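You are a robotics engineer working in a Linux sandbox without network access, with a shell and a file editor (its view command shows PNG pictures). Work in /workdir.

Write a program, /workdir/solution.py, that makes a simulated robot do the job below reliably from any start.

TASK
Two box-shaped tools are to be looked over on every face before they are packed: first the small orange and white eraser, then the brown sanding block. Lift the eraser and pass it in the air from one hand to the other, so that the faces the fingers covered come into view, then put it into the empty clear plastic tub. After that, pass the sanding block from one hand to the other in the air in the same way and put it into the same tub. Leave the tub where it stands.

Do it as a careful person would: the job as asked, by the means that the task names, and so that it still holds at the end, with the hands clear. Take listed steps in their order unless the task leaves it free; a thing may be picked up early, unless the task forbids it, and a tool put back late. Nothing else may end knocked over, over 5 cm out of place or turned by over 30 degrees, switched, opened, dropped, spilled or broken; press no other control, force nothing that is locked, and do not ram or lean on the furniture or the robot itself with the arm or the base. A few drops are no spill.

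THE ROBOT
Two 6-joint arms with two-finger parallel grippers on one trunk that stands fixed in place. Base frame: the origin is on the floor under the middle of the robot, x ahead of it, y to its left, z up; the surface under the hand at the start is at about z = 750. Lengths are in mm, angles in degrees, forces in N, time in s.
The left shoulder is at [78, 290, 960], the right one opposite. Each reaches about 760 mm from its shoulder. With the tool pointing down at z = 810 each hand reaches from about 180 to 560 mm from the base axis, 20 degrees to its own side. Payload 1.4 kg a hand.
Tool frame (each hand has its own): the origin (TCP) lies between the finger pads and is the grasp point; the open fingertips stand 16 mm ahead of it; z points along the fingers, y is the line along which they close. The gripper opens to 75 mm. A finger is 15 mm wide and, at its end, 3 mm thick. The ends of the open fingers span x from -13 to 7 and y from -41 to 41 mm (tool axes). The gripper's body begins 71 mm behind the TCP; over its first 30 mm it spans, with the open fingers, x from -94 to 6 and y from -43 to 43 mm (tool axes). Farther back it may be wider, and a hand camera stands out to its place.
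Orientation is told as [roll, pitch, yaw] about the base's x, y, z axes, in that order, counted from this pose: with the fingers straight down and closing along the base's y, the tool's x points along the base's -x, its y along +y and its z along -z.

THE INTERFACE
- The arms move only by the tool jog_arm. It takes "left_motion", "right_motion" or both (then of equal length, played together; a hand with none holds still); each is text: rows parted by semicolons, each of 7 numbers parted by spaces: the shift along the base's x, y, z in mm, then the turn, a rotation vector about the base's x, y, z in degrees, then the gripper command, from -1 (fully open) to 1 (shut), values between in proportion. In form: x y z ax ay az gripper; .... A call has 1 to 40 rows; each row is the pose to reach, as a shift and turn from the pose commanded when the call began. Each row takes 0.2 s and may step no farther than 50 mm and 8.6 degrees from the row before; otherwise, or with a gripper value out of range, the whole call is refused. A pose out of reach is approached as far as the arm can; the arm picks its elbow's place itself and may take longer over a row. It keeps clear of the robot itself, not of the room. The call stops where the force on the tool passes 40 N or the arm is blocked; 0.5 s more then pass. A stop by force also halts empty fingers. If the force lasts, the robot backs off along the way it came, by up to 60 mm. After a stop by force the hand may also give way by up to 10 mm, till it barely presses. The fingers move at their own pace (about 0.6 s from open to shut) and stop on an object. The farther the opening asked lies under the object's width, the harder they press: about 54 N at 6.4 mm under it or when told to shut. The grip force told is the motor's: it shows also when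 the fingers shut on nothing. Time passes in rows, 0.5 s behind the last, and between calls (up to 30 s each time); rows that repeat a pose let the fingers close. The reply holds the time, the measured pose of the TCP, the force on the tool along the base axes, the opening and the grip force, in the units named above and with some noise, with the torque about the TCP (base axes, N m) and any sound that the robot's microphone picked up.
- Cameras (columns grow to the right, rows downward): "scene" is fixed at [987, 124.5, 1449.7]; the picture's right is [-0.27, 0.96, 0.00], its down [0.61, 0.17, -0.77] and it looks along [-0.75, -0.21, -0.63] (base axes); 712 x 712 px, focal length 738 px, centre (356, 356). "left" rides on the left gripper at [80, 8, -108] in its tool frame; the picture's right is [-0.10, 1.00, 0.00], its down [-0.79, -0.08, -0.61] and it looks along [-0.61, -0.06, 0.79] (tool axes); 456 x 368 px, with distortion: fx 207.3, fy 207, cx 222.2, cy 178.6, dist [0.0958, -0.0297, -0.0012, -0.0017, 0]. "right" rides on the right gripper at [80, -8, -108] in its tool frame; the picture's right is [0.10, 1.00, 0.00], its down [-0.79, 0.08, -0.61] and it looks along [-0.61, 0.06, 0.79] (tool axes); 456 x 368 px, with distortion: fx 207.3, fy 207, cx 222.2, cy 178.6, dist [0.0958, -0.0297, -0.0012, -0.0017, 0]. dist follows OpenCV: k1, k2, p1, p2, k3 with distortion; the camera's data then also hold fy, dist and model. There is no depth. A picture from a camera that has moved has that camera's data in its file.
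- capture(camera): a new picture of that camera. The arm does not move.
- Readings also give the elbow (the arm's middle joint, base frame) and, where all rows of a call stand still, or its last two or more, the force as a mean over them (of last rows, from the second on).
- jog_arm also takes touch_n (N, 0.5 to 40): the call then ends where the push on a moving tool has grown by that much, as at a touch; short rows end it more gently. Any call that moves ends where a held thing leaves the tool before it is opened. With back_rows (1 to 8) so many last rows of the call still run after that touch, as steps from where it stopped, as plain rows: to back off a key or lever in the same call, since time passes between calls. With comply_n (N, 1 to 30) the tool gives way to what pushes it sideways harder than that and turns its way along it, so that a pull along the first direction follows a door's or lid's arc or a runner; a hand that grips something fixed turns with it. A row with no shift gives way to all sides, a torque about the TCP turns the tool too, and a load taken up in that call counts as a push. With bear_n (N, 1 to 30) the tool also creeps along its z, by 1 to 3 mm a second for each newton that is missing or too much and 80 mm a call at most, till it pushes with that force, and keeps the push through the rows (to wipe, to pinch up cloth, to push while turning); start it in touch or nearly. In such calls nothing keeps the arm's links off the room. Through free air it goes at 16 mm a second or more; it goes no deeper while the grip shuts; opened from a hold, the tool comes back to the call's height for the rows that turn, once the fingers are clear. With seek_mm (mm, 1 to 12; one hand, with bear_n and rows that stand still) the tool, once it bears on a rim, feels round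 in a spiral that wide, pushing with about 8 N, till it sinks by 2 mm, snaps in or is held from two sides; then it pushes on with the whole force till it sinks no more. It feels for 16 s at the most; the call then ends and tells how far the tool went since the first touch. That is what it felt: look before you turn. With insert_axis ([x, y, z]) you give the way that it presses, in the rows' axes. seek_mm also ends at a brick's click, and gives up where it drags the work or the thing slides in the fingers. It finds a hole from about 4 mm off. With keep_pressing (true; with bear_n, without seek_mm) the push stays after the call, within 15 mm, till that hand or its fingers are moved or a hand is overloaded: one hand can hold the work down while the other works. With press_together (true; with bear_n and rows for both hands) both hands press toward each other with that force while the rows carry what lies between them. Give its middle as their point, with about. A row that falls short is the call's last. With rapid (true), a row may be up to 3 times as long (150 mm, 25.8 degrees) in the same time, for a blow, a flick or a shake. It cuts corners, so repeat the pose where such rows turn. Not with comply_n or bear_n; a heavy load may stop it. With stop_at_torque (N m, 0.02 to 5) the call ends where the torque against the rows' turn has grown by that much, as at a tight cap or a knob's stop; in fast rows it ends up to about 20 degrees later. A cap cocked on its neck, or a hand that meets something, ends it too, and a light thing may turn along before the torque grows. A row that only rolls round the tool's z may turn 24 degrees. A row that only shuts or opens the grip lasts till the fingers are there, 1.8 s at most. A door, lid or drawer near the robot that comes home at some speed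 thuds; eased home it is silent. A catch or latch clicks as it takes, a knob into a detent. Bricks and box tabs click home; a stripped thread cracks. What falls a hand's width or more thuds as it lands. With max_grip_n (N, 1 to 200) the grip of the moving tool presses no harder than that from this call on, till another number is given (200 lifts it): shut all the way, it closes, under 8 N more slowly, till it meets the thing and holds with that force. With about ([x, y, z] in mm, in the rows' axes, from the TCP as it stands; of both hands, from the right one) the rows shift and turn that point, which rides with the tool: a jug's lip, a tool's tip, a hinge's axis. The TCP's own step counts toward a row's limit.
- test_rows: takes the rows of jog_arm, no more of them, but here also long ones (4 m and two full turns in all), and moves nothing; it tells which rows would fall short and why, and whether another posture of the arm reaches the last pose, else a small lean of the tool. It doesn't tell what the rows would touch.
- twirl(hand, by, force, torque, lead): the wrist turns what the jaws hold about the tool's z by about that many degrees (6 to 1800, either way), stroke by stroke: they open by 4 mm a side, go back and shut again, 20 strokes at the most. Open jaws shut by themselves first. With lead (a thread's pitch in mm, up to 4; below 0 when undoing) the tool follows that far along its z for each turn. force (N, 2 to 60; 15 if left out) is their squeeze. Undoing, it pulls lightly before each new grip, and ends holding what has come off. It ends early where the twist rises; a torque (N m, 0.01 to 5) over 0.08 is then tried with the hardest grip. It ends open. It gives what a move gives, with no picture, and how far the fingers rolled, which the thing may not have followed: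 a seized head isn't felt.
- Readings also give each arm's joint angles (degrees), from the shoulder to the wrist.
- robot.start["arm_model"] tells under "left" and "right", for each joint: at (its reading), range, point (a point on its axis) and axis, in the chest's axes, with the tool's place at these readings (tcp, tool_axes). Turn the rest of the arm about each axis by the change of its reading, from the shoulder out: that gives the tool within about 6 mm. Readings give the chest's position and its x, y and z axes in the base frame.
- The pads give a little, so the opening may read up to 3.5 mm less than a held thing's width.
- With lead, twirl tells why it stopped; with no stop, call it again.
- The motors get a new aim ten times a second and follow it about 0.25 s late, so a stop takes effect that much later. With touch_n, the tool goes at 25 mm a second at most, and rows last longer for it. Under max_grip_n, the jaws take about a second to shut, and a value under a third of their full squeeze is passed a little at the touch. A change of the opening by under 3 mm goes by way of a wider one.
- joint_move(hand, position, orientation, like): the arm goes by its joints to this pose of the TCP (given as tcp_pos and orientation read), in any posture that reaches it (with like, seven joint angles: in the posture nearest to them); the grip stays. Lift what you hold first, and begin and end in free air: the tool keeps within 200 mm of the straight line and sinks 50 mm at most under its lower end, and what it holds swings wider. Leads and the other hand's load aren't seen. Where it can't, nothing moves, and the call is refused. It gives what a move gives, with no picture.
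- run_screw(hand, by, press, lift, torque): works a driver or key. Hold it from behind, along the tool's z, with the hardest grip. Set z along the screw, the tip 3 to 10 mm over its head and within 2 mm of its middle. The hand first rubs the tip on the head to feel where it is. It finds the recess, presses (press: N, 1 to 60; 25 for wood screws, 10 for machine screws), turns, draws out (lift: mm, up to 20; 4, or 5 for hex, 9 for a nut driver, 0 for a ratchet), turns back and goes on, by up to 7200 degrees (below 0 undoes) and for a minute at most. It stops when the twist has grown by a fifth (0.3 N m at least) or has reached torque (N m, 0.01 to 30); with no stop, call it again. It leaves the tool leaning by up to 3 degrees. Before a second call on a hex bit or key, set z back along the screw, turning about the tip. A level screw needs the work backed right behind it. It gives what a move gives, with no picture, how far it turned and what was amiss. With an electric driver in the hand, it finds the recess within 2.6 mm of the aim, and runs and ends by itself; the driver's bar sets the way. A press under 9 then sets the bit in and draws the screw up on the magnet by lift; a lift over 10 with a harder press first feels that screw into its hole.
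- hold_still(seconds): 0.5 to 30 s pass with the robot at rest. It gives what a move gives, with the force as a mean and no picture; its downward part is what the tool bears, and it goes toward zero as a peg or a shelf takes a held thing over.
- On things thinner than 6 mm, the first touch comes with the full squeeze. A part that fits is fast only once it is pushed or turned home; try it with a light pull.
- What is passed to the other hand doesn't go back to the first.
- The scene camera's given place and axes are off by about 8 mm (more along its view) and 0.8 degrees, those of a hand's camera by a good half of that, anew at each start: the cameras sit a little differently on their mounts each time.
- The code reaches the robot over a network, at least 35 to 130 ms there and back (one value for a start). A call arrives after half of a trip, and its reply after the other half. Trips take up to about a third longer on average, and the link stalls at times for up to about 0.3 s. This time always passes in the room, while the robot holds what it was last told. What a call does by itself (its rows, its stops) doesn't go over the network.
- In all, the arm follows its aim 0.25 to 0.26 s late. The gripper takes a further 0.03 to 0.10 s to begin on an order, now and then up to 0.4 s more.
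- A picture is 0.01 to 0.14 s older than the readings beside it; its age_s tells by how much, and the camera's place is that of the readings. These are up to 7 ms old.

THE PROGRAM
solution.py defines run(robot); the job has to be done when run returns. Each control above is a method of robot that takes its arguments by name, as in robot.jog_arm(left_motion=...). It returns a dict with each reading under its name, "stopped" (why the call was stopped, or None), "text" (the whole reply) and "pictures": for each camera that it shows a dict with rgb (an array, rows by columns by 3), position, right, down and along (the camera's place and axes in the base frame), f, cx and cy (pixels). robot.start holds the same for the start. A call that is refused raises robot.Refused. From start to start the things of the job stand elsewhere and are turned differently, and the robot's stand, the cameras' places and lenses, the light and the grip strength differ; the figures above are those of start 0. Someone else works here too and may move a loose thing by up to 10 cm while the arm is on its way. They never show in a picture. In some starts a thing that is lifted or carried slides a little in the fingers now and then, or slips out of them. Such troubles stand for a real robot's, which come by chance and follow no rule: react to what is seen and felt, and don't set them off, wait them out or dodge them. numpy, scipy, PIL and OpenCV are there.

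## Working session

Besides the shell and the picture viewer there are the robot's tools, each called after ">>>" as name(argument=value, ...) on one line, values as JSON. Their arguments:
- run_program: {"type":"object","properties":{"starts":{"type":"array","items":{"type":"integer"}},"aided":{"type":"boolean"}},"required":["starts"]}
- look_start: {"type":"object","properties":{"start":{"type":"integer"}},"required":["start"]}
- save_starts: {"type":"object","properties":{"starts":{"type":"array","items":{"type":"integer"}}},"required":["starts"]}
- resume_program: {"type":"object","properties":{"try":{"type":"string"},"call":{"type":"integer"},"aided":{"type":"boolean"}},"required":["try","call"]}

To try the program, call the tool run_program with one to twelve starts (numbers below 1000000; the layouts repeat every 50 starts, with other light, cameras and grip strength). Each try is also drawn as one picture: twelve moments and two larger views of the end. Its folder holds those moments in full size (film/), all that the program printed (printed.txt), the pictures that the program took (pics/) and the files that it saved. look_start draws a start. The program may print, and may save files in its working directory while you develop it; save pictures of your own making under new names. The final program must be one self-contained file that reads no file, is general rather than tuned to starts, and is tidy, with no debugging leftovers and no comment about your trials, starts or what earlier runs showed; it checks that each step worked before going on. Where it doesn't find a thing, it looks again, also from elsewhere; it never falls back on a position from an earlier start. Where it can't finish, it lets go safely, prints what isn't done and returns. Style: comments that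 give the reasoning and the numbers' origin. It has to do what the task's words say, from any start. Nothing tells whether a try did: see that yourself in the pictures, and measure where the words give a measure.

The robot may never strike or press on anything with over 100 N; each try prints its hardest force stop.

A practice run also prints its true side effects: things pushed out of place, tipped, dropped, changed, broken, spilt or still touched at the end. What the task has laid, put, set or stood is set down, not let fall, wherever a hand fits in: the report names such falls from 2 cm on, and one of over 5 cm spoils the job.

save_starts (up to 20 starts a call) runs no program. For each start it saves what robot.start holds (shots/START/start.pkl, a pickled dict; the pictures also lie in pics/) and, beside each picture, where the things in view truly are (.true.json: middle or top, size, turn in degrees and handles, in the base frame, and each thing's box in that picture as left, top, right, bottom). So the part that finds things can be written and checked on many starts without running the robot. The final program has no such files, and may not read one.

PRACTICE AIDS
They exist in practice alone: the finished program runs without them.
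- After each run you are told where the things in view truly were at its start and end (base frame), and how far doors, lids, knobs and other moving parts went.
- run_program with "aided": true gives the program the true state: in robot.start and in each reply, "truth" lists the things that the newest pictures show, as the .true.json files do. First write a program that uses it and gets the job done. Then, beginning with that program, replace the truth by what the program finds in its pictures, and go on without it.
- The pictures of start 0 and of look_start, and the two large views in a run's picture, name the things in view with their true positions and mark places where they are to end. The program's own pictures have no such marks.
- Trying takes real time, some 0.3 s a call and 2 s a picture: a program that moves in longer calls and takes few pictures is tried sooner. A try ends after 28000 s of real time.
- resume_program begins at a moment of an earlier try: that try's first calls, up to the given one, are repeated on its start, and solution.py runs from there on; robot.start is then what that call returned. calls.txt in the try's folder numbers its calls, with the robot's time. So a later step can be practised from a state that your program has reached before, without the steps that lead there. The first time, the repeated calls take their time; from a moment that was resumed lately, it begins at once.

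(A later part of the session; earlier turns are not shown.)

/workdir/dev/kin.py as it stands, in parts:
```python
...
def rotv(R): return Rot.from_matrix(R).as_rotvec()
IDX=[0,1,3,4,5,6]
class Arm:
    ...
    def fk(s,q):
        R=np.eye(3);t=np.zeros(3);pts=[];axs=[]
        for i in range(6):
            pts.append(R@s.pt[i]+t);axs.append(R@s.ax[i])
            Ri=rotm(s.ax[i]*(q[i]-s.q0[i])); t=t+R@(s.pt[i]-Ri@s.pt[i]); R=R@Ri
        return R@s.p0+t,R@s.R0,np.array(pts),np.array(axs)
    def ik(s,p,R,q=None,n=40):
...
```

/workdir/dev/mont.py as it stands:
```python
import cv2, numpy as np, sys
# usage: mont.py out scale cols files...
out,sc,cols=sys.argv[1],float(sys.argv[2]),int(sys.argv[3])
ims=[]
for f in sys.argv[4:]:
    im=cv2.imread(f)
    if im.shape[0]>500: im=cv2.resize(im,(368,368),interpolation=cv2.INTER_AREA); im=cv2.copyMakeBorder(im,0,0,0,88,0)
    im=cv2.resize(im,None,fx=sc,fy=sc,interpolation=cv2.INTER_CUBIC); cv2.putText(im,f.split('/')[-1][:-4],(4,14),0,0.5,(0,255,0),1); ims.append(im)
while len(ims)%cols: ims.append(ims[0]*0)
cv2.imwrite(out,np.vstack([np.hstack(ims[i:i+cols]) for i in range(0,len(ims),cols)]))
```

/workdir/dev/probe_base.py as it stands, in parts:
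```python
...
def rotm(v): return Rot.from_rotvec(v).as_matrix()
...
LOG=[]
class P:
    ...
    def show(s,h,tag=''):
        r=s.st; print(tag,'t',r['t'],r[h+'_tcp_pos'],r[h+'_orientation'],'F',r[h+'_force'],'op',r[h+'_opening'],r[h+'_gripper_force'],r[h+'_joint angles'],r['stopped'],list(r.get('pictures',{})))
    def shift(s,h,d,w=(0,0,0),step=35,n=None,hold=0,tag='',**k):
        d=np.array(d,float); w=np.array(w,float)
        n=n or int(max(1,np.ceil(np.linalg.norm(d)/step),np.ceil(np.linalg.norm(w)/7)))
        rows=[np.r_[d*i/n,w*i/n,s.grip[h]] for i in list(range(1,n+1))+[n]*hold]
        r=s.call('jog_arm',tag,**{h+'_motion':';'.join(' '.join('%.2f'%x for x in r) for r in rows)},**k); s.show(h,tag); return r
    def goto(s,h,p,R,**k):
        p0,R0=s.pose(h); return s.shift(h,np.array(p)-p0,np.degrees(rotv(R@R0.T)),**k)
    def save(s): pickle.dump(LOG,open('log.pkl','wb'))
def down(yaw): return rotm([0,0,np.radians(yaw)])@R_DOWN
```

View /workdir/dev/a.jpg

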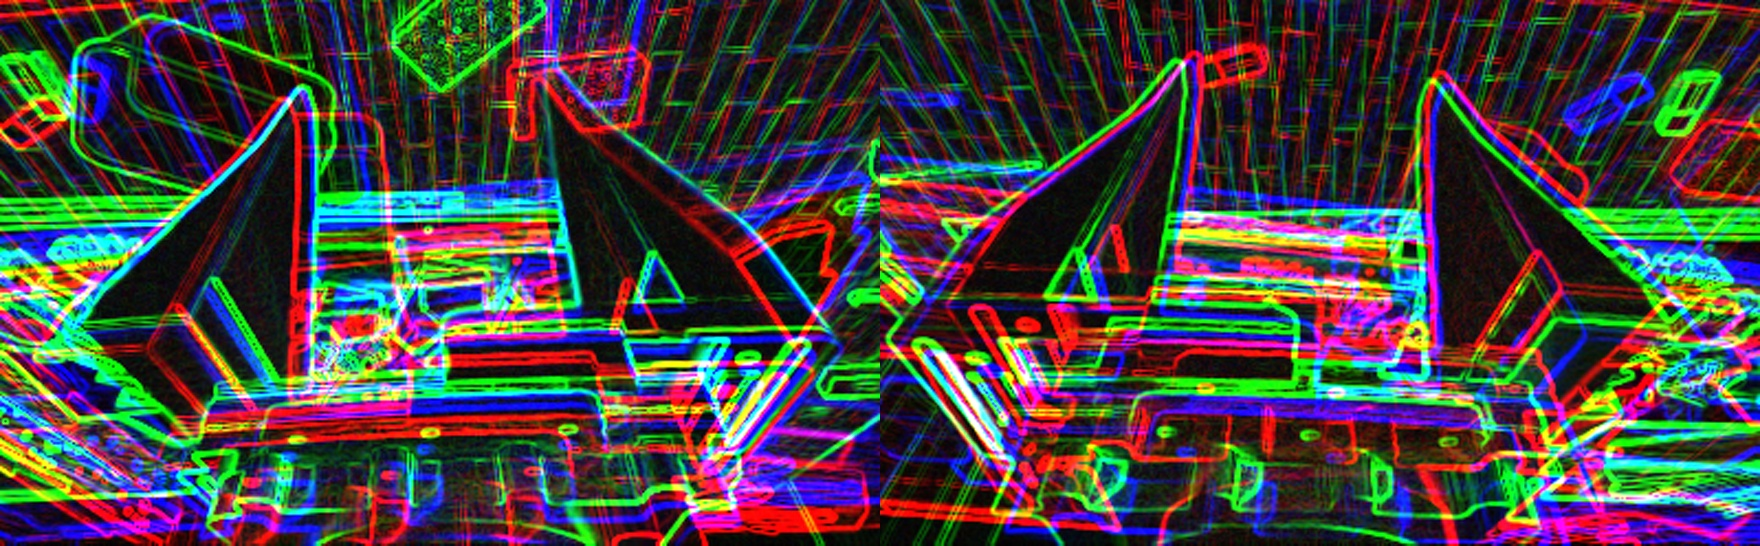

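View /workdir/runs/004_start0/film.png

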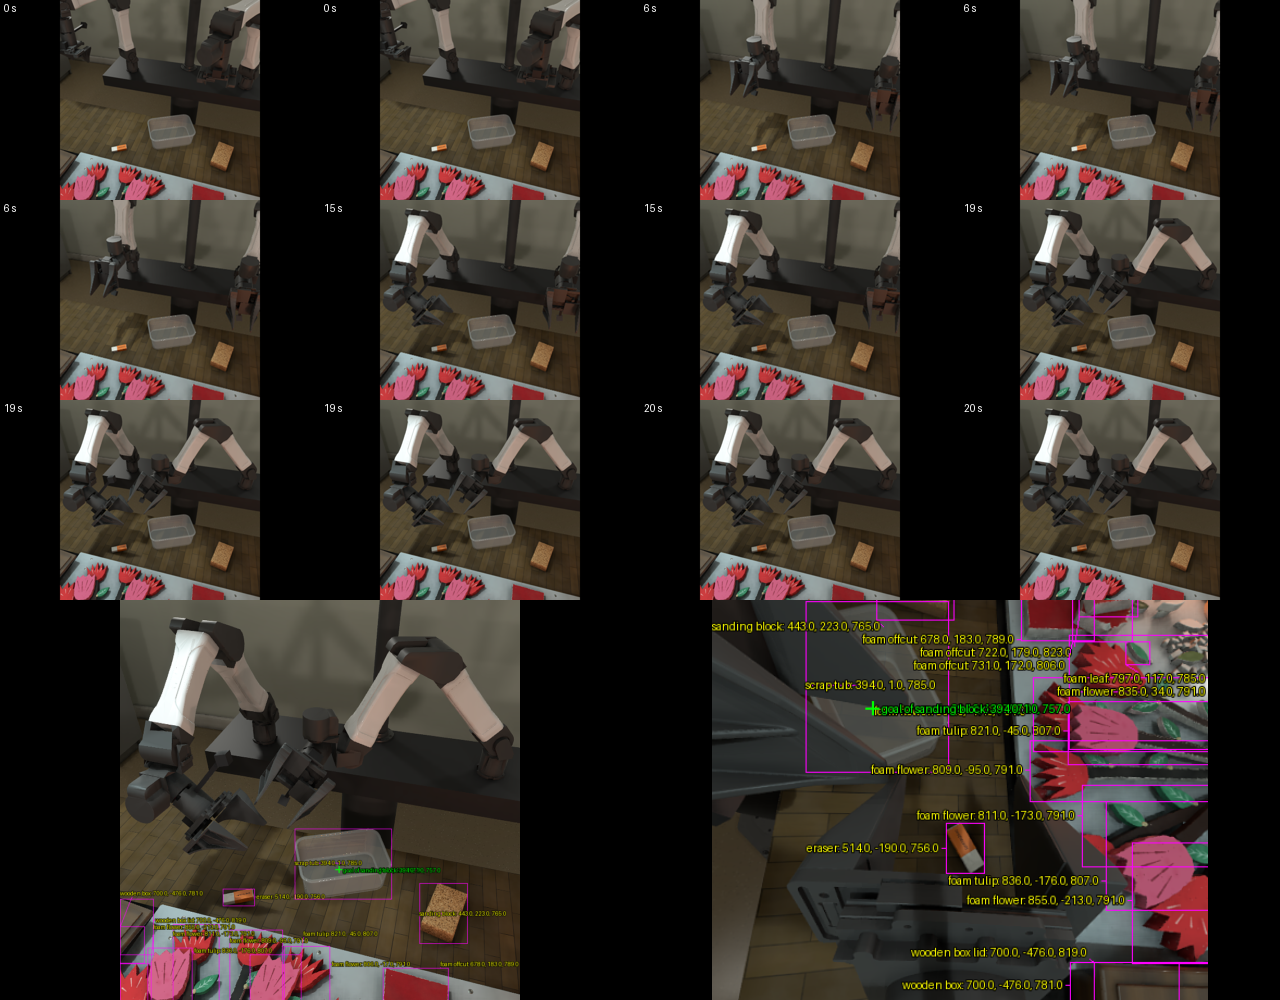

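```bash
cd /workdir; python3 dev/mont.py dev/a.jpg 1.1 3 runs/004_start0/pics/0{03_left,07_left,10_left,20_left,21_right}.png runs/004_start7/pics/020_left.png
```

```text
(no output)
```

View /workdir/dev/a.jpg

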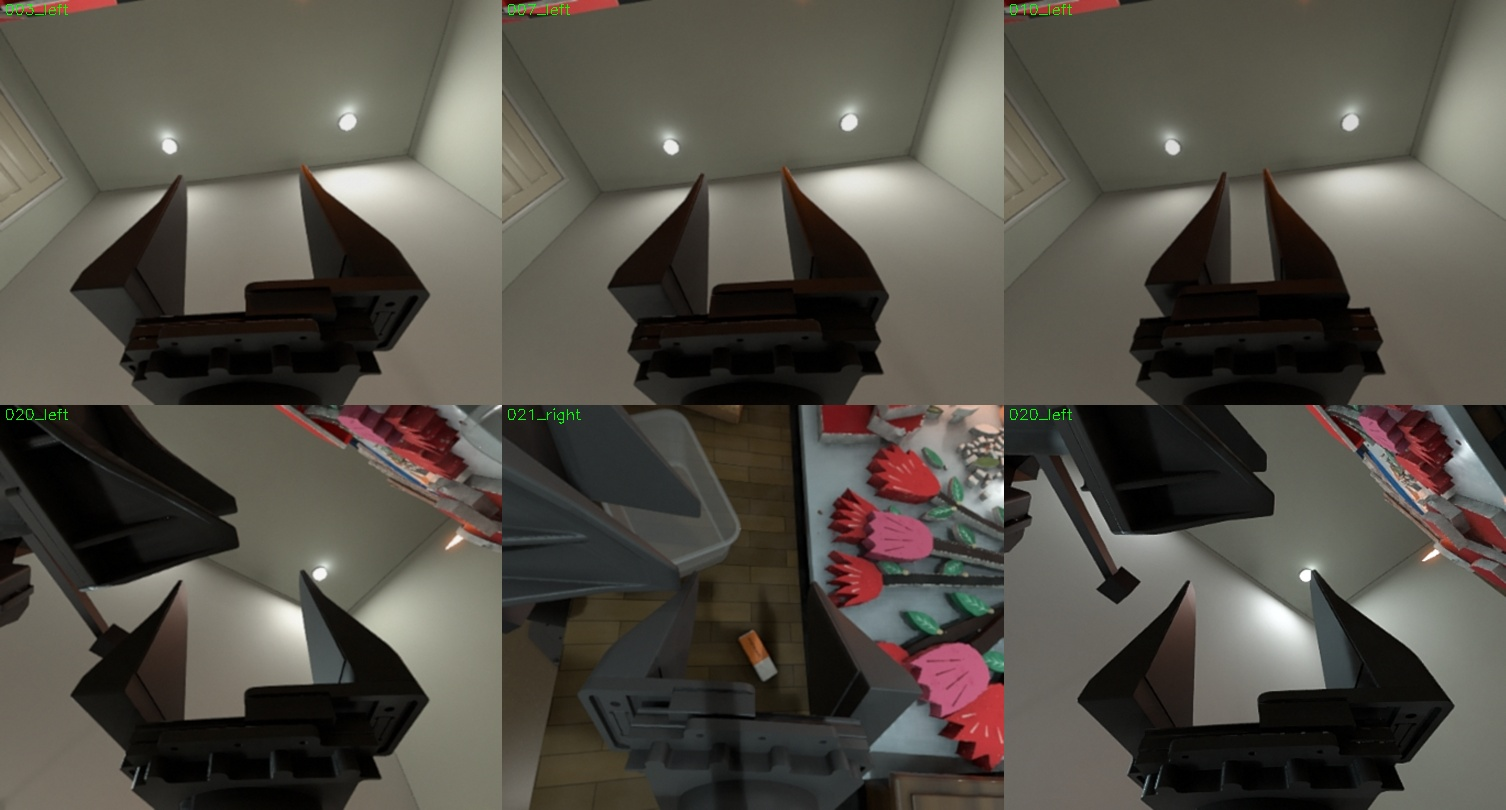

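```bash
cd /workdir/dev; cat > cam.py <<'E'
import numpy as np, cv2, pickle
from kin import rotm, rotv, Rot
R_DOWN=np.diag([-1.,1,-1])
def ori(o): return Rot.from_euler('xyz',o,degrees=True).as_matrix()@R_DOWN
def proj(pic,P):
    x=P[...,0]/P[...,2]; y=P[...,1]/P[...,2]
    if 'dist' in pic:
        k1,k2,p1,p2,k3=pic['dist']; r2=x*x+y*y; g=1+r2*(k1+r2*(k2+r2*k3))
        x,y=x*g+2*p1*x*y+p2*(r2+2*x*x), y*g+p1*(r2+2*y*y)+2*p2*x*y
    return np.stack([pic['cx']+pic['f']*x,pic['cy']+pic.get('fy',pic['f'])*y],-1)
def ray(pic,uv):
    K=np.array([[pic['f'],0,pic['cx']],[0,pic.get('fy',pic['f']),pic['cy']],[0,0,1]])
    n=cv2.undistortPoints(np.array(uv,float).reshape(-1,1,2),K,np.array(pic.get('dist',np.zeros(5)))).reshape(-1,2)
    return np.c_[n,np.ones(len(n))]
def campose(pic): return Rot.from_matrix(np.c_[pic['right'],pic['down'],pic['along']]).as_matrix(),np.array(pic['position'])
def mount(st,h):
    Rc,pc=campose(st['pictures'][h]); Rt=ori(st[h+'_orientation']); pt=np.array(st[h+'_tcp_pos'])
    return Rt.T@Rc,Rt.T@(pc-pt)
E
cat > f1.py <<'E'
from cam import *
np.set_printoptions(precision=3,suppress=True,linewidth=200)
for h in ('left','right'):
    M=[mount(pickle.load(open(f'../shots/{s}/start.pkl','rb')),h) for s in range(40)]
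    print(h,np.mean([m[0] for m in M],0).T,np.mean([m[1] for m in M],0),np.std([m[1] for m in M],0),np.std([rotv(m[0]@M[0][0].T) for m in M],0)*57.3)
log=pickle.load(open('../runs/004_start0/log.pkl','rb'))
pic=[r['pictures']['left'] for t,r in log if t=='capture' and 'left' in r['pictures']][0]
g=cv2.cvtColor(pic['rgb'],cv2.COLOR_RGB2GRAY)
im=(255*(pic['rgb'][...,::-1]/255.)**0.5).astype(np.uint8)
z=cv2.resize(im[140:330,50:400],None,fx=4.5,fy=4.5,interpolation=cv2.INTER_CUBIC)
for u in range(50,400,25): cv2.putText(z,str(u),(int((u-50+.5)*4.5),12),0,0.4,(0,0,255)); cv2.line(z,(int((u-50+.5)*4.5),0),(int((u-50+.5)*4.5),2000),(0,200,255),1)
for v in range(150,330,25): cv2.putText(z,str(v),(0,int((v-140+.5)*4.5)),0,0.4,(0,0,255)); cv2.line(z,(0,int((v-140+.5)*4.5)),(2000,int((v-140+.5)*4.5)),(0,200,255),1)
cv2.imwrite('a.jpg',z)
E
python3 f1.py
```

```text
left [[-0.097  0.995  0.   ]
 [-0.787 -0.077 -0.612]
 [-0.609 -0.059  0.791]] [  79.823    7.912 -107.575] [0.636 0.572 0.167] [0.055 0.053 0.051]
right [[ 0.098  0.995  0.   ]
 [-0.787  0.077 -0.612]
 [-0.609  0.06   0.791]] [  79.75    -7.831 -107.921] [0.233 0.215 0.195] [0.055 0.071 0.056]
```

View /workdir/dev/a.jpg

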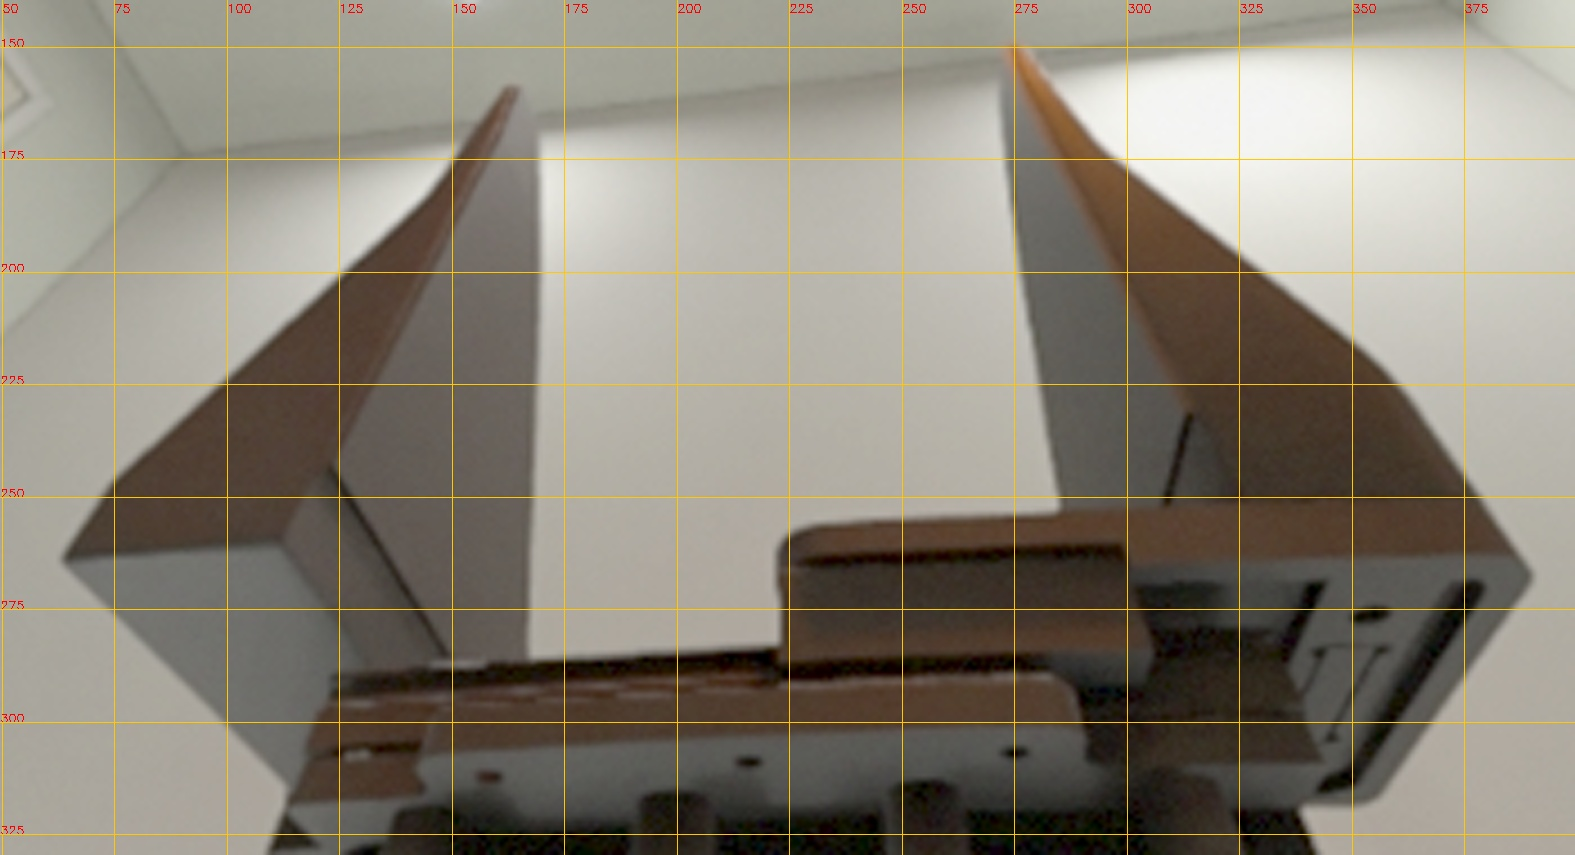

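```bash
cd /workdir/dev; cat > f2.py <<'E'
from cam import *
from scipy.optimize import least_squares
from scipy.ndimage import map_coordinates, gaussian_filter1d
import scipy.sparse as sp
np.set_printoptions(precision=2,suppress=True,linewidth=200)
def nominal(h):
    s=1 if h=='left' else -1
    R=Rot.from_matrix(np.array([[-0.0975*s,.995,0],[-.787,-.077*s,-.612],[-.609,-.0595*s,.791]]).T).as_matrix()
    return R,np.array([79.8,7.9*s,-107.8])
views=[]
for s in (0,1,7):
    log=pickle.load(open(f'../runs/004_start{s}/log.pkl','rb')); st=log[0][1]
    n=0
    for t,r in log:
        if t=='capture':
            h=list(r['pictures'])[0]; n+=1
            if n<=8: views.append(((s,h),h,r['pictures'][h],st[h+'_opening']))
        else: st=r
pic=views[0][2]; R,p=nominal('left')
def onplane(uv,ax,val):
    d=ray(pic,uv)@R.T; return p+d*((val-p[ax])/d[:,ax])[:,None]
op=37.5
# curves: (finger sign in left hand, outward sign)
curves=[(-1,onplane([(164.5,158.5),(169,167),(169.3,200),(166.5,275)],1,-op),'in'),
(-1,onplane([(162,158.5),(144,184),(73,248),(63,264)],0,6),'out'),
(1,onplane([(274,149.5),(271.5,159),(276,200),(284.5,248)],1,op),'in'),
(1,onplane([(276.5,149.5),(294.5,173),(357,222),(390,267.5)],0,6),'out')]
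for c in curves: c[1][:,1]=c[1][:,1]*c[0]-op; print(c[1])
V0=np.array([c[1] for c in curves])
def pts(V,h,o):
    out=[];tan=[];sg=[]
    m=1 if h=='left' else -1
    for (f,_,k),v in zip(curves,V):
        w=v.copy(); w[:,1]=(w[:,1]+o/2)*f*m
        for i,n in enumerate((3,10,10) if k=='in' else (6,12,5)):
            a=(np.arange(n)+.7)/(n+.4); out.append(w[i]+a[:,None]*(w[i+1]-w[i])); tan.append(np.tile((w[i+1]-w[i])*.01,(n,1))); sg+= [f*m*(1 if k=='out' else -1)]*n
    return np.vstack(out),np.vstack(tan),np.array(sg)
def project(pic,h,x,P):
    R,p=nominal(h); R=rotm(x[3:]/57.3)@R; return proj(pic,(P-p-x[:3])@R)
def normals(pic,h,x,P,T,sg):
    uv=project(pic,h,x,P); t=project(pic,h,x,P+T)-uv; t/=np.linalg.norm(t,axis=1)[:,None]
    return uv,np.c_[t[:,1],-t[:,0]]*sg[:,None]
def search(g,uv,n,r):
    s=np.arange(-r-2,r+2.01,.25); q=uv[:,None]+s[None,:,None]*n[:,None]
    pr=map_coordinates(g,[q[...,1],q[...,0]],order=3,mode='nearest'); d=gaussian_filter1d(pr,3,axis=1,order=1)[:,8:-8]
    k=d.argmax(1); return s[8:-8][k],d.max(1)
keys=sorted(set(v[0] for v in views)); X=np.zeros((len(keys),6)); V=V0.copy()
if __name__=='__main__':
  for r in (14,8,4,2,1.5,1.5,1.5):
    obs=[]
    for key,h,pc,o in views:
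        g=cv2.cvtColor(pc['rgb'],cv2.COLOR_RGB2GRAY).astype(float)
        P,T,sg=pts(V,h,o); uv,n=normals(pc,h,X[keys.index(key)],P,T,sg); s,w=search(g,uv,n,r); obs.append((uv+s[:,None]*n,n))
    def res(z):
        Xn=z[:X.size].reshape(X.shape); Vn=z[X.size:].reshape(V.shape); e=[]
        for (key,h,pc,o),(q,n) in zip(views,obs):
            e.append(((project(pc,h,Xn[keys.index(key)],pts(Vn,h,o)[0])-q)*n).sum(1)/.3)
        pri=(Vn-V0)/(4 if r<5 else .05); 
        return np.r_[np.concatenate(e),(Xn/[4,4,4,.5,.5,.5]).ravel(),pri.ravel(),Vn[[0,2],:,1].ravel()/.5]
    sol=least_squares(res,np.r_[X.ravel(),V.ravel()],loss='soft_l1',max_nfev=15)
    X=sol.x[:X.size].reshape(X.shape); V=sol.x[X.size:].reshape(V.shape); print(r,np.median(abs(sol.fun[:-100]))*.3,np.percentile(abs(sol.fun[:-100]),95)*.3)
  for k,x in zip(keys,X): print(k,x)
  print(V); pickle.dump((keys,X,V),open('fing.pkl','wb'))
E
time python3 f2.py
```

```text
[[  9.38   0.    10.33]
 [  0.32   0.    13.5 ]
 [-14.74   0.    -4.33]
 [-40.51   0.   -42.34]]
[[  6.     3.99  16.26]
 [  6.     8.3  -11.38]
 [  6.    25.88 -52.6 ]
 [  6.    25.56 -59.82]]
[[  1.64   0.    23.04]
 [-10.38   0.    29.32]
 [-32.     0.     6.  ]
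 [-46.93   0.   -24.69]]
[[  6.    -0.06  15.45]
 [  6.     4.39 -11.99]
 [  6.    19.41 -48.58]
 [  6.    19.97 -68.15]]
14 0.3622999752068312 3.5780072284930107
8 0.18254858452700587 1.5977709284876989
4 0.13786461042763104 0.6172490437673722
2 0.11183455527264347 0.5578508970311137
1.5 0.14821910665055313 0.5269621501492645
1.5 0.11275734203744009 0.51073679884408
1.5 0.17937439483670126 0.5118565709951886
(0, 'left') [ 1.69 -0.36 -2.66 -1.14 -0.02 -0.35]
(0, 'right') [ 2.94 -2.21 -5.28  1.24  0.25  0.47]
(1, 'left') [ 0.1  -2.43  3.12 -1.12 -0.34  0.09]
(1, 'right') [-3.62 -1.74  4.31  1.26 -0.11  0.06]
(7, 'left') [ 0.21 -3.29  0.19 -0.93 -0.08 -0.17]
(7, 'right') [-2.73  1.89  0.83  0.77  0.22  0.41]
[[[  9.74   1.    14.67]
  [ -4.5   -0.08  17.83]
  [-18.33   0.12   2.74]
  [-42.53   2.   -24.89]]

 [[  5.79   2.31  15.86]
  [  6.37   7.12 -11.3 ]
  [  6.1   25.71 -52.91]
  [  5.37  26.36 -59.85]]

 [[  1.58   0.07  13.45]
  [ -3.6    0.1   13.8 ]
  [-18.04   0.22   0.51]
  [-41.88   1.47 -26.13]]

 [[  6.51   2.26  15.76]
  [  6.32   7.17 -12.41]
  [  5.24  23.27 -50.37]
  [  3.4   24.11 -67.84]]]
real	0m56.995s
user	1m3.368s
sys	0m0.288s
```

```bash
cd /workdir; cat dev/probe_base.py > solution.py; sed -n '/^IDX/,$p' dev/kin.py >> solution.py; cat >> solution.py <<'E'
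OUT=[]
def show(s,h,tag=''):
    r=s.st; OUT.append(' '.join(map(str,(tag,'t',r['t'],r[h+'_tcp_pos'],r[h+'_orientation'],'F',r[h+'_force'],'op',r[h+'_opening'],r['stopped']))))
P.show=show
def call(s,name,tag='',**k):
    r=getattr(s.r,name)(**k); r['args']=k; LOG.append((tag or name,r))
    if 'left_tcp_pos' in r: s.st=r
    return r
P.call=call
def jmove(p,arms,goal,tag=''):
    paths={}
    for h,(pp,R) in goal.items():
        a=arms[h]; q0=np.radians(np.array(p.st[h+'_joint angles'])[IDX]); q1,ok=a.ik(np.array(pp,float),R,None,n=100)
        paths[h]=(q0,q1)
    for n in range(2,40):
        out={};good=True
        for h,(q0,q1) in paths.items():
            a=arms[h]; p0,R0=a.fk(q0)[:2]; rows=[];pl,Rl=p0,R0
            for i in range(1,n+1):
                pi,Ri=a.fk(q0+(q1-q0)*i/n)[:2]
                if np.linalg.norm(pi-pl)>35 or np.degrees(np.linalg.norm(rotv(Ri@Rl.T)))>7: good=False
                pl,Rl=pi,Ri
                rows.append(np.r_[pi-p0,np.degrees(rotv(Ri@R0.T)),p.grip[h]])
            out[h+'_motion']=';'.join(' '.join('%.2f'%x for x in r) for r in rows)
        if good: break
    r=p.call('jog_arm',tag,**out)
    for h in goal: p.show(h,tag)
def frame(x,z):
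    x=np.array(x,float);z=np.array(z,float);z/=np.linalg.norm(z);x-=z*(x@z);x/=np.linalg.norm(x)
    return np.c_[x,np.cross(z,x),z]
def best(a,c,yaw):
    o=[]
    for y in (yaw,yaw+180):
        q,ok=a.ik(c,down(y),n=100); o.append((abs(q[5])+10*(not ok),y))
    return down(min(o)[1])
def run(robot):
    p=P(robot); arms={h:Arm(robot.start,h) for h in ('left','right')}
    T={x['name']:x for x in robot.start['truth']}
    jmove(p,arms,{'left':([480,300,1000],frame([0,0,-1],[1,0,0])),'right':([480,-300,1000],frame([0,0,-1],[1,0,0]))})
    for h in ('left','right'): p.call('capture','cal',camera=h)
    for h,name,off,hs in (('right','eraser',15,(110,45,22)),('left','sanding block',20,(120,75,45))):
        c=np.array(T[name]['centre']); R=best(arms[h],c+[0,0,100],T[name]['yaw'])
        for i,z in enumerate(hs):
            if i==0: jmove(p,arms,{h:(c-off*R[:,0]+[0,0,z],R)})
            else: p.goto(h,c-off*R[:,0]+[0,0,z],R,step=15)
            r=p.call('capture',name,camera=h)
        if h=='right':
            for k in range(7): p.shift(h,[0,0,-4],tag='down')
            p.call('capture','touch',camera=h)
        p.shift(h,[0,0,140])
        c=np.array(T['scrap tub']['centre']); R=best(arms[h],c+[0,0,130],T['scrap tub']['yaw'])
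        jmove(p,arms,{h:(c+[0,0,150],R)}); p.call('capture','scrap tub',camera=h)
        p.goto(h,c+[0,0,85],R); p.call('capture','scrap tub',camera=h)
        p.shift(h,[0,0,80])
        jmove(p,arms,{h:([330,380*(1 if h=='left' else -1),990],R_DOWN)})
    p.save(); open('out.txt','w').write('\n'.join(OUT))
E
```

```text
(no output)
```

>>> run_program(starts=[0,1,3,7,9,17,25,37], aided=true)

```text
start 0: the program ran to its end; ended at 45 s after 37 calls; force stops 0; side effects: none; picture: runs/005_start0/film.png
truly, at the start (base frame, mm): eraser middle [514.0, -190.0, 756.0], turned -60.0 degrees; scrap tub middle [394.0, 1.0, 785.0], turned -64.0 degrees; sanding block middle [443.0, 223.0, 765.0], turned -13.0 degrees; foam offcut middle [678.0, 183.0, 789.0], turned 3.0 degrees
truly, at the end (base frame, mm): eraser middle [514.0, -190.0, 756.0], turned -60.0 degrees; scrap tub middle [394.0, 1.0, 785.0], turned -64.0 degrees; sanding block middle [443.0, 223.0, 765.0], turned -13.0 degrees; wooden box lid middle [700.0, -476.0, 819.0], turned to -0.0 degrees (shut 0.0, open 100.0); foam offcut middle [704.0, 279.0, 810.0], turned 144.0 degrees; wooden box middle [700.0, -476.0, 781.0], turned 85.0 degrees
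truly, parts that move: wooden box lid turns from 0 (shut) to 100 (open) degrees: -0 at the start, -0 to -0 on the way, -0 at the end

start 1: the program ran to its end; ended at 40 s after 37 calls; force stops 0; side effects: none; picture: runs/005_start1/film.png
truly, at the start (base frame, mm): eraser middle [403.0, -166.0, 756.0], turned 142.0 degrees; scrap tub middle [426.0, 9.0, 785.0], turned 178.0 degrees; sanding block middle [411.0, 276.0, 765.0], turned -1.0 degrees; foam offcut middle [679.0, 251.0, 819.0], turned 96.0 degrees; foam offcut middle [678.0, 133.0, 789.0], turned 3.0 degrees
truly, at the end (base frame, mm): eraser middle [403.0, -166.0, 756.0], turned 142.0 degrees; scrap tub middle [426.0, 9.0, 785.0], turned 178.0 degrees; sanding block middle [411.0, 276.0, 765.0], turned -1.0 degrees; pot of red poster paint middle [350.0, 710.0, 771.0], turned 90.0 degrees; foam offcut middle [679.0, 251.0, 819.0], turned 96.0 degrees; foam offcut middle [692.0, 317.0, 786.0], turned 65.0 degrees; wooden box lid middle [700.0, -526.0, 819.0], turned to -0.0 degrees (shut 0.0, open 100.0); unpainted foam flower head middle [519.0, 711.0, 759.0], turned 104.0 degrees
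truly, parts that move: wooden box lid turns from 0 (shut) to 100 (open) degrees: -0 at the start, -0 to -0 on the way, -0 at the end

start 3: the program ran to its end; ended at 41 s after 37 calls; force stops 0; side effects: none; picture: runs/005_start3/film.png
truly, at the start (base frame, mm): eraser middle [583.0, -227.0, 756.0], turned 159.0 degrees; scrap tub middle [462.0, -34.0, 785.0], turned -142.0 degrees; sanding block middle [491.0, 292.0, 765.0], turned 85.0 degrees
truly, at the end (base frame, mm): eraser middle [583.0, -227.0, 756.0], turned 159.0 degrees; scrap tub middle [462.0, -34.0, 785.0], turned -142.0 degrees; sanding block middle [491.0, 292.0, 765.0], turned 85.0 degrees
truly, parts that move: wooden box lid turns from 0 (shut) to 100 (open) degrees: -0 at the start, -0 to -0 on the way, -0 at the end

start 7: the program ran to its end; ended at 41 s after 37 calls; force stops 0; side effects: none; picture: runs/005_start7/film.png
truly, at the start (base frame, mm): eraser middle [477.0, -78.0, 756.0], turned 2.0 degrees; scrap tub middle [490.0, 84.0, 785.0], turned 64.0 degrees; sanding block middle [408.0, 300.0, 765.0], turned 132.0 degrees; foam offcut middle [729.0, 301.0, 819.0], turned 96.0 degrees
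truly, at the end (base frame, mm): eraser middle [477.0, -78.0, 756.0], turned 2.0 degrees; scrap tub middle [489.0, 90.0, 785.0], turned 62.0 degrees; sanding block middle [408.0, 300.0, 765.0], turned 132.0 degrees; foam offcut middle [729.0, 301.0, 819.0], turned 96.0 degrees
truly, parts that move: wooden box lid turns from 0 (shut) to 100 (open) degrees: -0 at the start, -0 to -0 on the way, -0 at the end

start 9: the program ran to its end; ended at 43 s after 37 calls; force stops 0; side effects: none; picture: runs/005_start9/film.png
truly, at the start (base frame, mm): eraser middle [421.0, -198.0, 756.0], turned 145.0 degrees; scrap tub middle [409.0, -2.0, 785.0], turned -117.0 degrees; sanding block middle [523.0, 329.0, 765.0], turned 144.0 degrees
truly, at the end (base frame, mm): eraser middle [421.0, -198.0, 756.0], turned 145.0 degrees; scrap tub middle [409.0, -2.0, 785.0], turned -117.0 degrees; sanding block middle [523.0, 329.0, 765.0], turned 144.0 degrees; foam offcut middle [729.0, 301.0, 819.0], turned 96.0 degrees
truly, parts that move: wooden box lid turns from 0 (shut) to 100 (open) degrees: -0 at the start, -0 to -0 on the way, -0 at the end

start 17: the program ran to its end; ended at 42 s after 37 calls; force stops 0; side effects: none; picture: runs/005_start17/film.png
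truly, at the start (base frame, mm): eraser middle [405.0, -273.0, 756.0], turned 158.0 degrees; scrap tub middle [482.0, 134.0, 785.0], turned 1.0 degrees; sanding block middle [465.0, 294.0, 765.0], turned -125.0 degrees
truly, at the end (base frame, mm): eraser middle [405.0, -273.0, 756.0], turned 158.0 degrees; scrap tub middle [482.0, 134.0, 785.0], turned 1.0 degrees; sanding block middle [465.0, 294.0, 765.0], turned -125.0 degrees; foam offcut middle [679.0, 301.0, 819.0], turned 96.0 degrees; foam offcut middle [692.0, 367.0, 786.0], turned 65.0 degrees; wooden box lid middle [700.0, -476.0, 819.0], turned to -0.0 degrees (shut 0.0, open 100.0); foam offcut middle [704.0, 278.0, 810.0], turned 144.0 degrees; wooden box middle [700.0, -476.0, 781.0], turned 85.0 degrees; foam offcut middle [678.0, 183.0, 789.0], turned 2.0 degrees; foam bar middle [731.0, 378.0, 795.0], turned 29.0 degrees; foam sheet offcut middle [674.0, 531.0, 766.0], turned 102.0 degrees
truly, parts that move: wooden box lid turns from 0 (shut) to 100 (open) degrees: -0 at the start, -0 to -0 on the way, -0 at the end

start 25: the program ran to its end; ended at 43 s after 37 calls; force stops 0; side effects: eraser was dragged, not carried; picture: runs/005_start25/film.png
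truly, at the start (base frame, mm): eraser middle [530.0, -163.0, 756.0], turned 168.0 degrees; scrap tub middle [583.0, 46.0, 785.0], turned 120.0 degrees; sanding block middle [528.0, 335.0, 765.0], turned 39.0 degrees
truly, at the end (base frame, mm): eraser middle [576.0, -90.0, 756.0], turned 160.0 degrees; scrap tub middle [583.0, 46.0, 785.0], turned 120.0 degrees; sanding block middle [528.0, 335.0, 765.0], turned 39.0 degrees
truly, parts that move: wooden box lid turns from 0 (shut) to 100 (open) degrees: -0 at the start, -0 to -0 on the way, -0 at the end

start 37: the program ran to its end; ended at 45 s after 37 calls; force stops 0; side effects: none; picture: runs/005_start37/film.png
truly, at the start (base frame, mm): eraser middle [638.0, -321.0, 756.0], turned -134.0 degrees; scrap tub middle [476.0, -42.0, 785.0], turned -118.0 degrees; sanding block middle [479.0, 166.0, 765.0], turned -178.0 degrees
truly, at the end (base frame, mm): eraser middle [638.0, -321.0, 756.0], turned -134.0 degrees; scrap tub middle [476.0, -42.0, 785.0], turned -118.0 degrees; sanding block middle [479.0, 166.0, 765.0], turned -178.0 degrees; pot of red poster paint middle [450.0, 660.0, 771.0], turned 90.0 degrees; pot of green poster paint middle [450.0, 750.0, 771.0], turned 90.0 degrees
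truly, parts that move: wooden box lid turns from 0 (shut) to 100 (open) degrees: -0 at the start, -0 to -0 on the way, -0 at the end
```

```bash
cd /workdir; for s in 0 7 25 ; do sed -n 4,13p runs/005_start$s/out.txt; echo; done; python3 - <<'E'
import glob,subprocess
f=[]
for s in (1,7,25):
    g=sorted(glob.glob(f'runs/005_start{s}/pics/*.png'))[5:]
    f+= [g[i] for i in (1,5,6,8)]
subprocess.run(['python3','dev/mont.py','dev/a.jpg','0.9','4']+f)
E
```

```text
 t 9.3 [522.4, -203.1, 803.2] [-0.3, -0.4, -60.1] F [-6.4, -1.4, 1.1] op 75.0 None
 t 10.5 [523.0, -201.5, 777.9] [0.2, 0.2, -59.8] F [5.5, 0.5, 0.5] op 75.0 None
down t 11.3 [523.1, -201.9, 774.6] [0.3, 0.1, -59.8] F [0.8, -0.7, 0.9] op 75.0 None
down t 12.1 [522.8, -201.9, 770.7] [0.2, 0.2, -59.8] F [0.8, 0.4, 1.8] op 75.0 None
down t 12.9 [522.1, -201.6, 765.8] [0.0, 0.3, -59.8] F [-2.2, -0.4, 1.4] op 75.0 None
down t 13.7 [522.1, -201.9, 765.6] [0.0, 0.3, -59.8] F [1.0, 0.1, 3.6] op 75.0 None
down t 14.5 [522.1, -201.6, 765.5] [0.0, 0.3, -59.8] F [-4.3, 0.1, 5.5] op 75.0 None
down t 15.2 [522.2, -201.9, 765.3] [0.0, 0.3, -59.8] F [-2.8, 0.2, 6.3] op 75.0 None
down t 16.0 [522.1, -201.9, 765.3] [0.0, 0.3, -59.8] F [-0.6, -0.8, 7.8] op 75.0 None
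 t 17.6 [517.2, -202.3, 873.3] [-1.5, 1.0, -59.7] F [-5.9, -0.6, -3.1] op 75.0 None

 t 9.0 [491.9, -77.1, 807.9] [0.2, -0.1, 1.7] F [-9.0, -3.5, -0.5] op 75.2 None
 t 10.0 [492.5, -77.0, 779.1] [0.0, -0.4, 1.8] F [-6.7, -3.0, 1.8] op 75.2 None
down t 10.8 [493.2, -76.7, 776.8] [0.2, -0.6, 1.8] F [0.6, 0.6, 0.6] op 75.2 None
down t 11.6 [492.9, -76.5, 773.6] [0.1, -0.5, 1.8] F [-1.6, -0.9, 3.1] op 75.2 None
down t 12.3 [493.6, -77.1, 769.6] [0.1, -0.5, 1.7] F [-0.8, 0.3, 1.0] op 75.2 None
down t 13.1 [493.7, -76.8, 768.0] [0.1, -0.6, 1.7] F [2.9, 1.7, 3.1] op 75.2 None
down t 13.8 [493.5, -76.7, 767.8] [0.1, -0.6, 1.7] F [6.0, 2.3, 5.5] op 75.2 None
down t 14.6 [493.5, -76.8, 767.7] [0.1, -0.6, 1.7] F [6.3, 2.4, 6.5] op 75.2 None
down t 15.3 [493.6, -76.9, 767.3] [0.1, -0.6, 1.7] F [-1.1, 0.4, 6.0] op 75.2 None
 t 16.6 [491.6, -78.0, 834.0] [0.1, -0.6, 1.8] F [-3.3, -0.4, 1.0] op 75.2 None

 t 8.3 [538.6, -167.6, 827.2] [1.4, -2.9, -12.3] F [-1.7, 0.2, 0.5] op 75.0 None
 t 9.4 [539.9, -166.6, 820.1] [1.2, -2.6, -12.0] F [-6.6, -2.0, 1.0] op 75.0 None
down t 10.3 [536.3, -167.8, 806.7] [0.7, -1.6, -12.0] F [-4.1, -1.5, 0.0] op 75.0 None
down t 11.0 [537.1, -168.2, 803.6] [0.8, -1.8, -12.1] F [8.7, 1.5, -0.8] op 75.0 None
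down t 11.8 [536.4, -169.3, 799.4] [0.8, -1.7, -12.2] F [12.2, 3.4, -0.9] op 75.0 None
down t 12.6 [536.3, -168.0, 797.9] [0.7, -1.6, -12.0] F [0.4, 0.8, -0.1] op 75.0 None
down t 13.5 [535.8, -168.6, 791.6] [0.7, -1.6, -12.1] F [6.3, 1.6, -0.2] op 75.0 None
down t 14.3 [537.7, -167.8, 790.9] [0.9, -2.0, -12.0] F [6.6, 1.9, -0.5] op 75.0 None
down t 15.1 [537.0, -167.6, 786.6] [0.9, -1.9, -12.0] F [3.1, 1.2, -0.3] op 75.0 None
 t 16.2 [535.7, -168.4, 834.0] [1.0, -2.2, -12.0] F [-1.6, -0.2, -0.6] op 75.0 None
```

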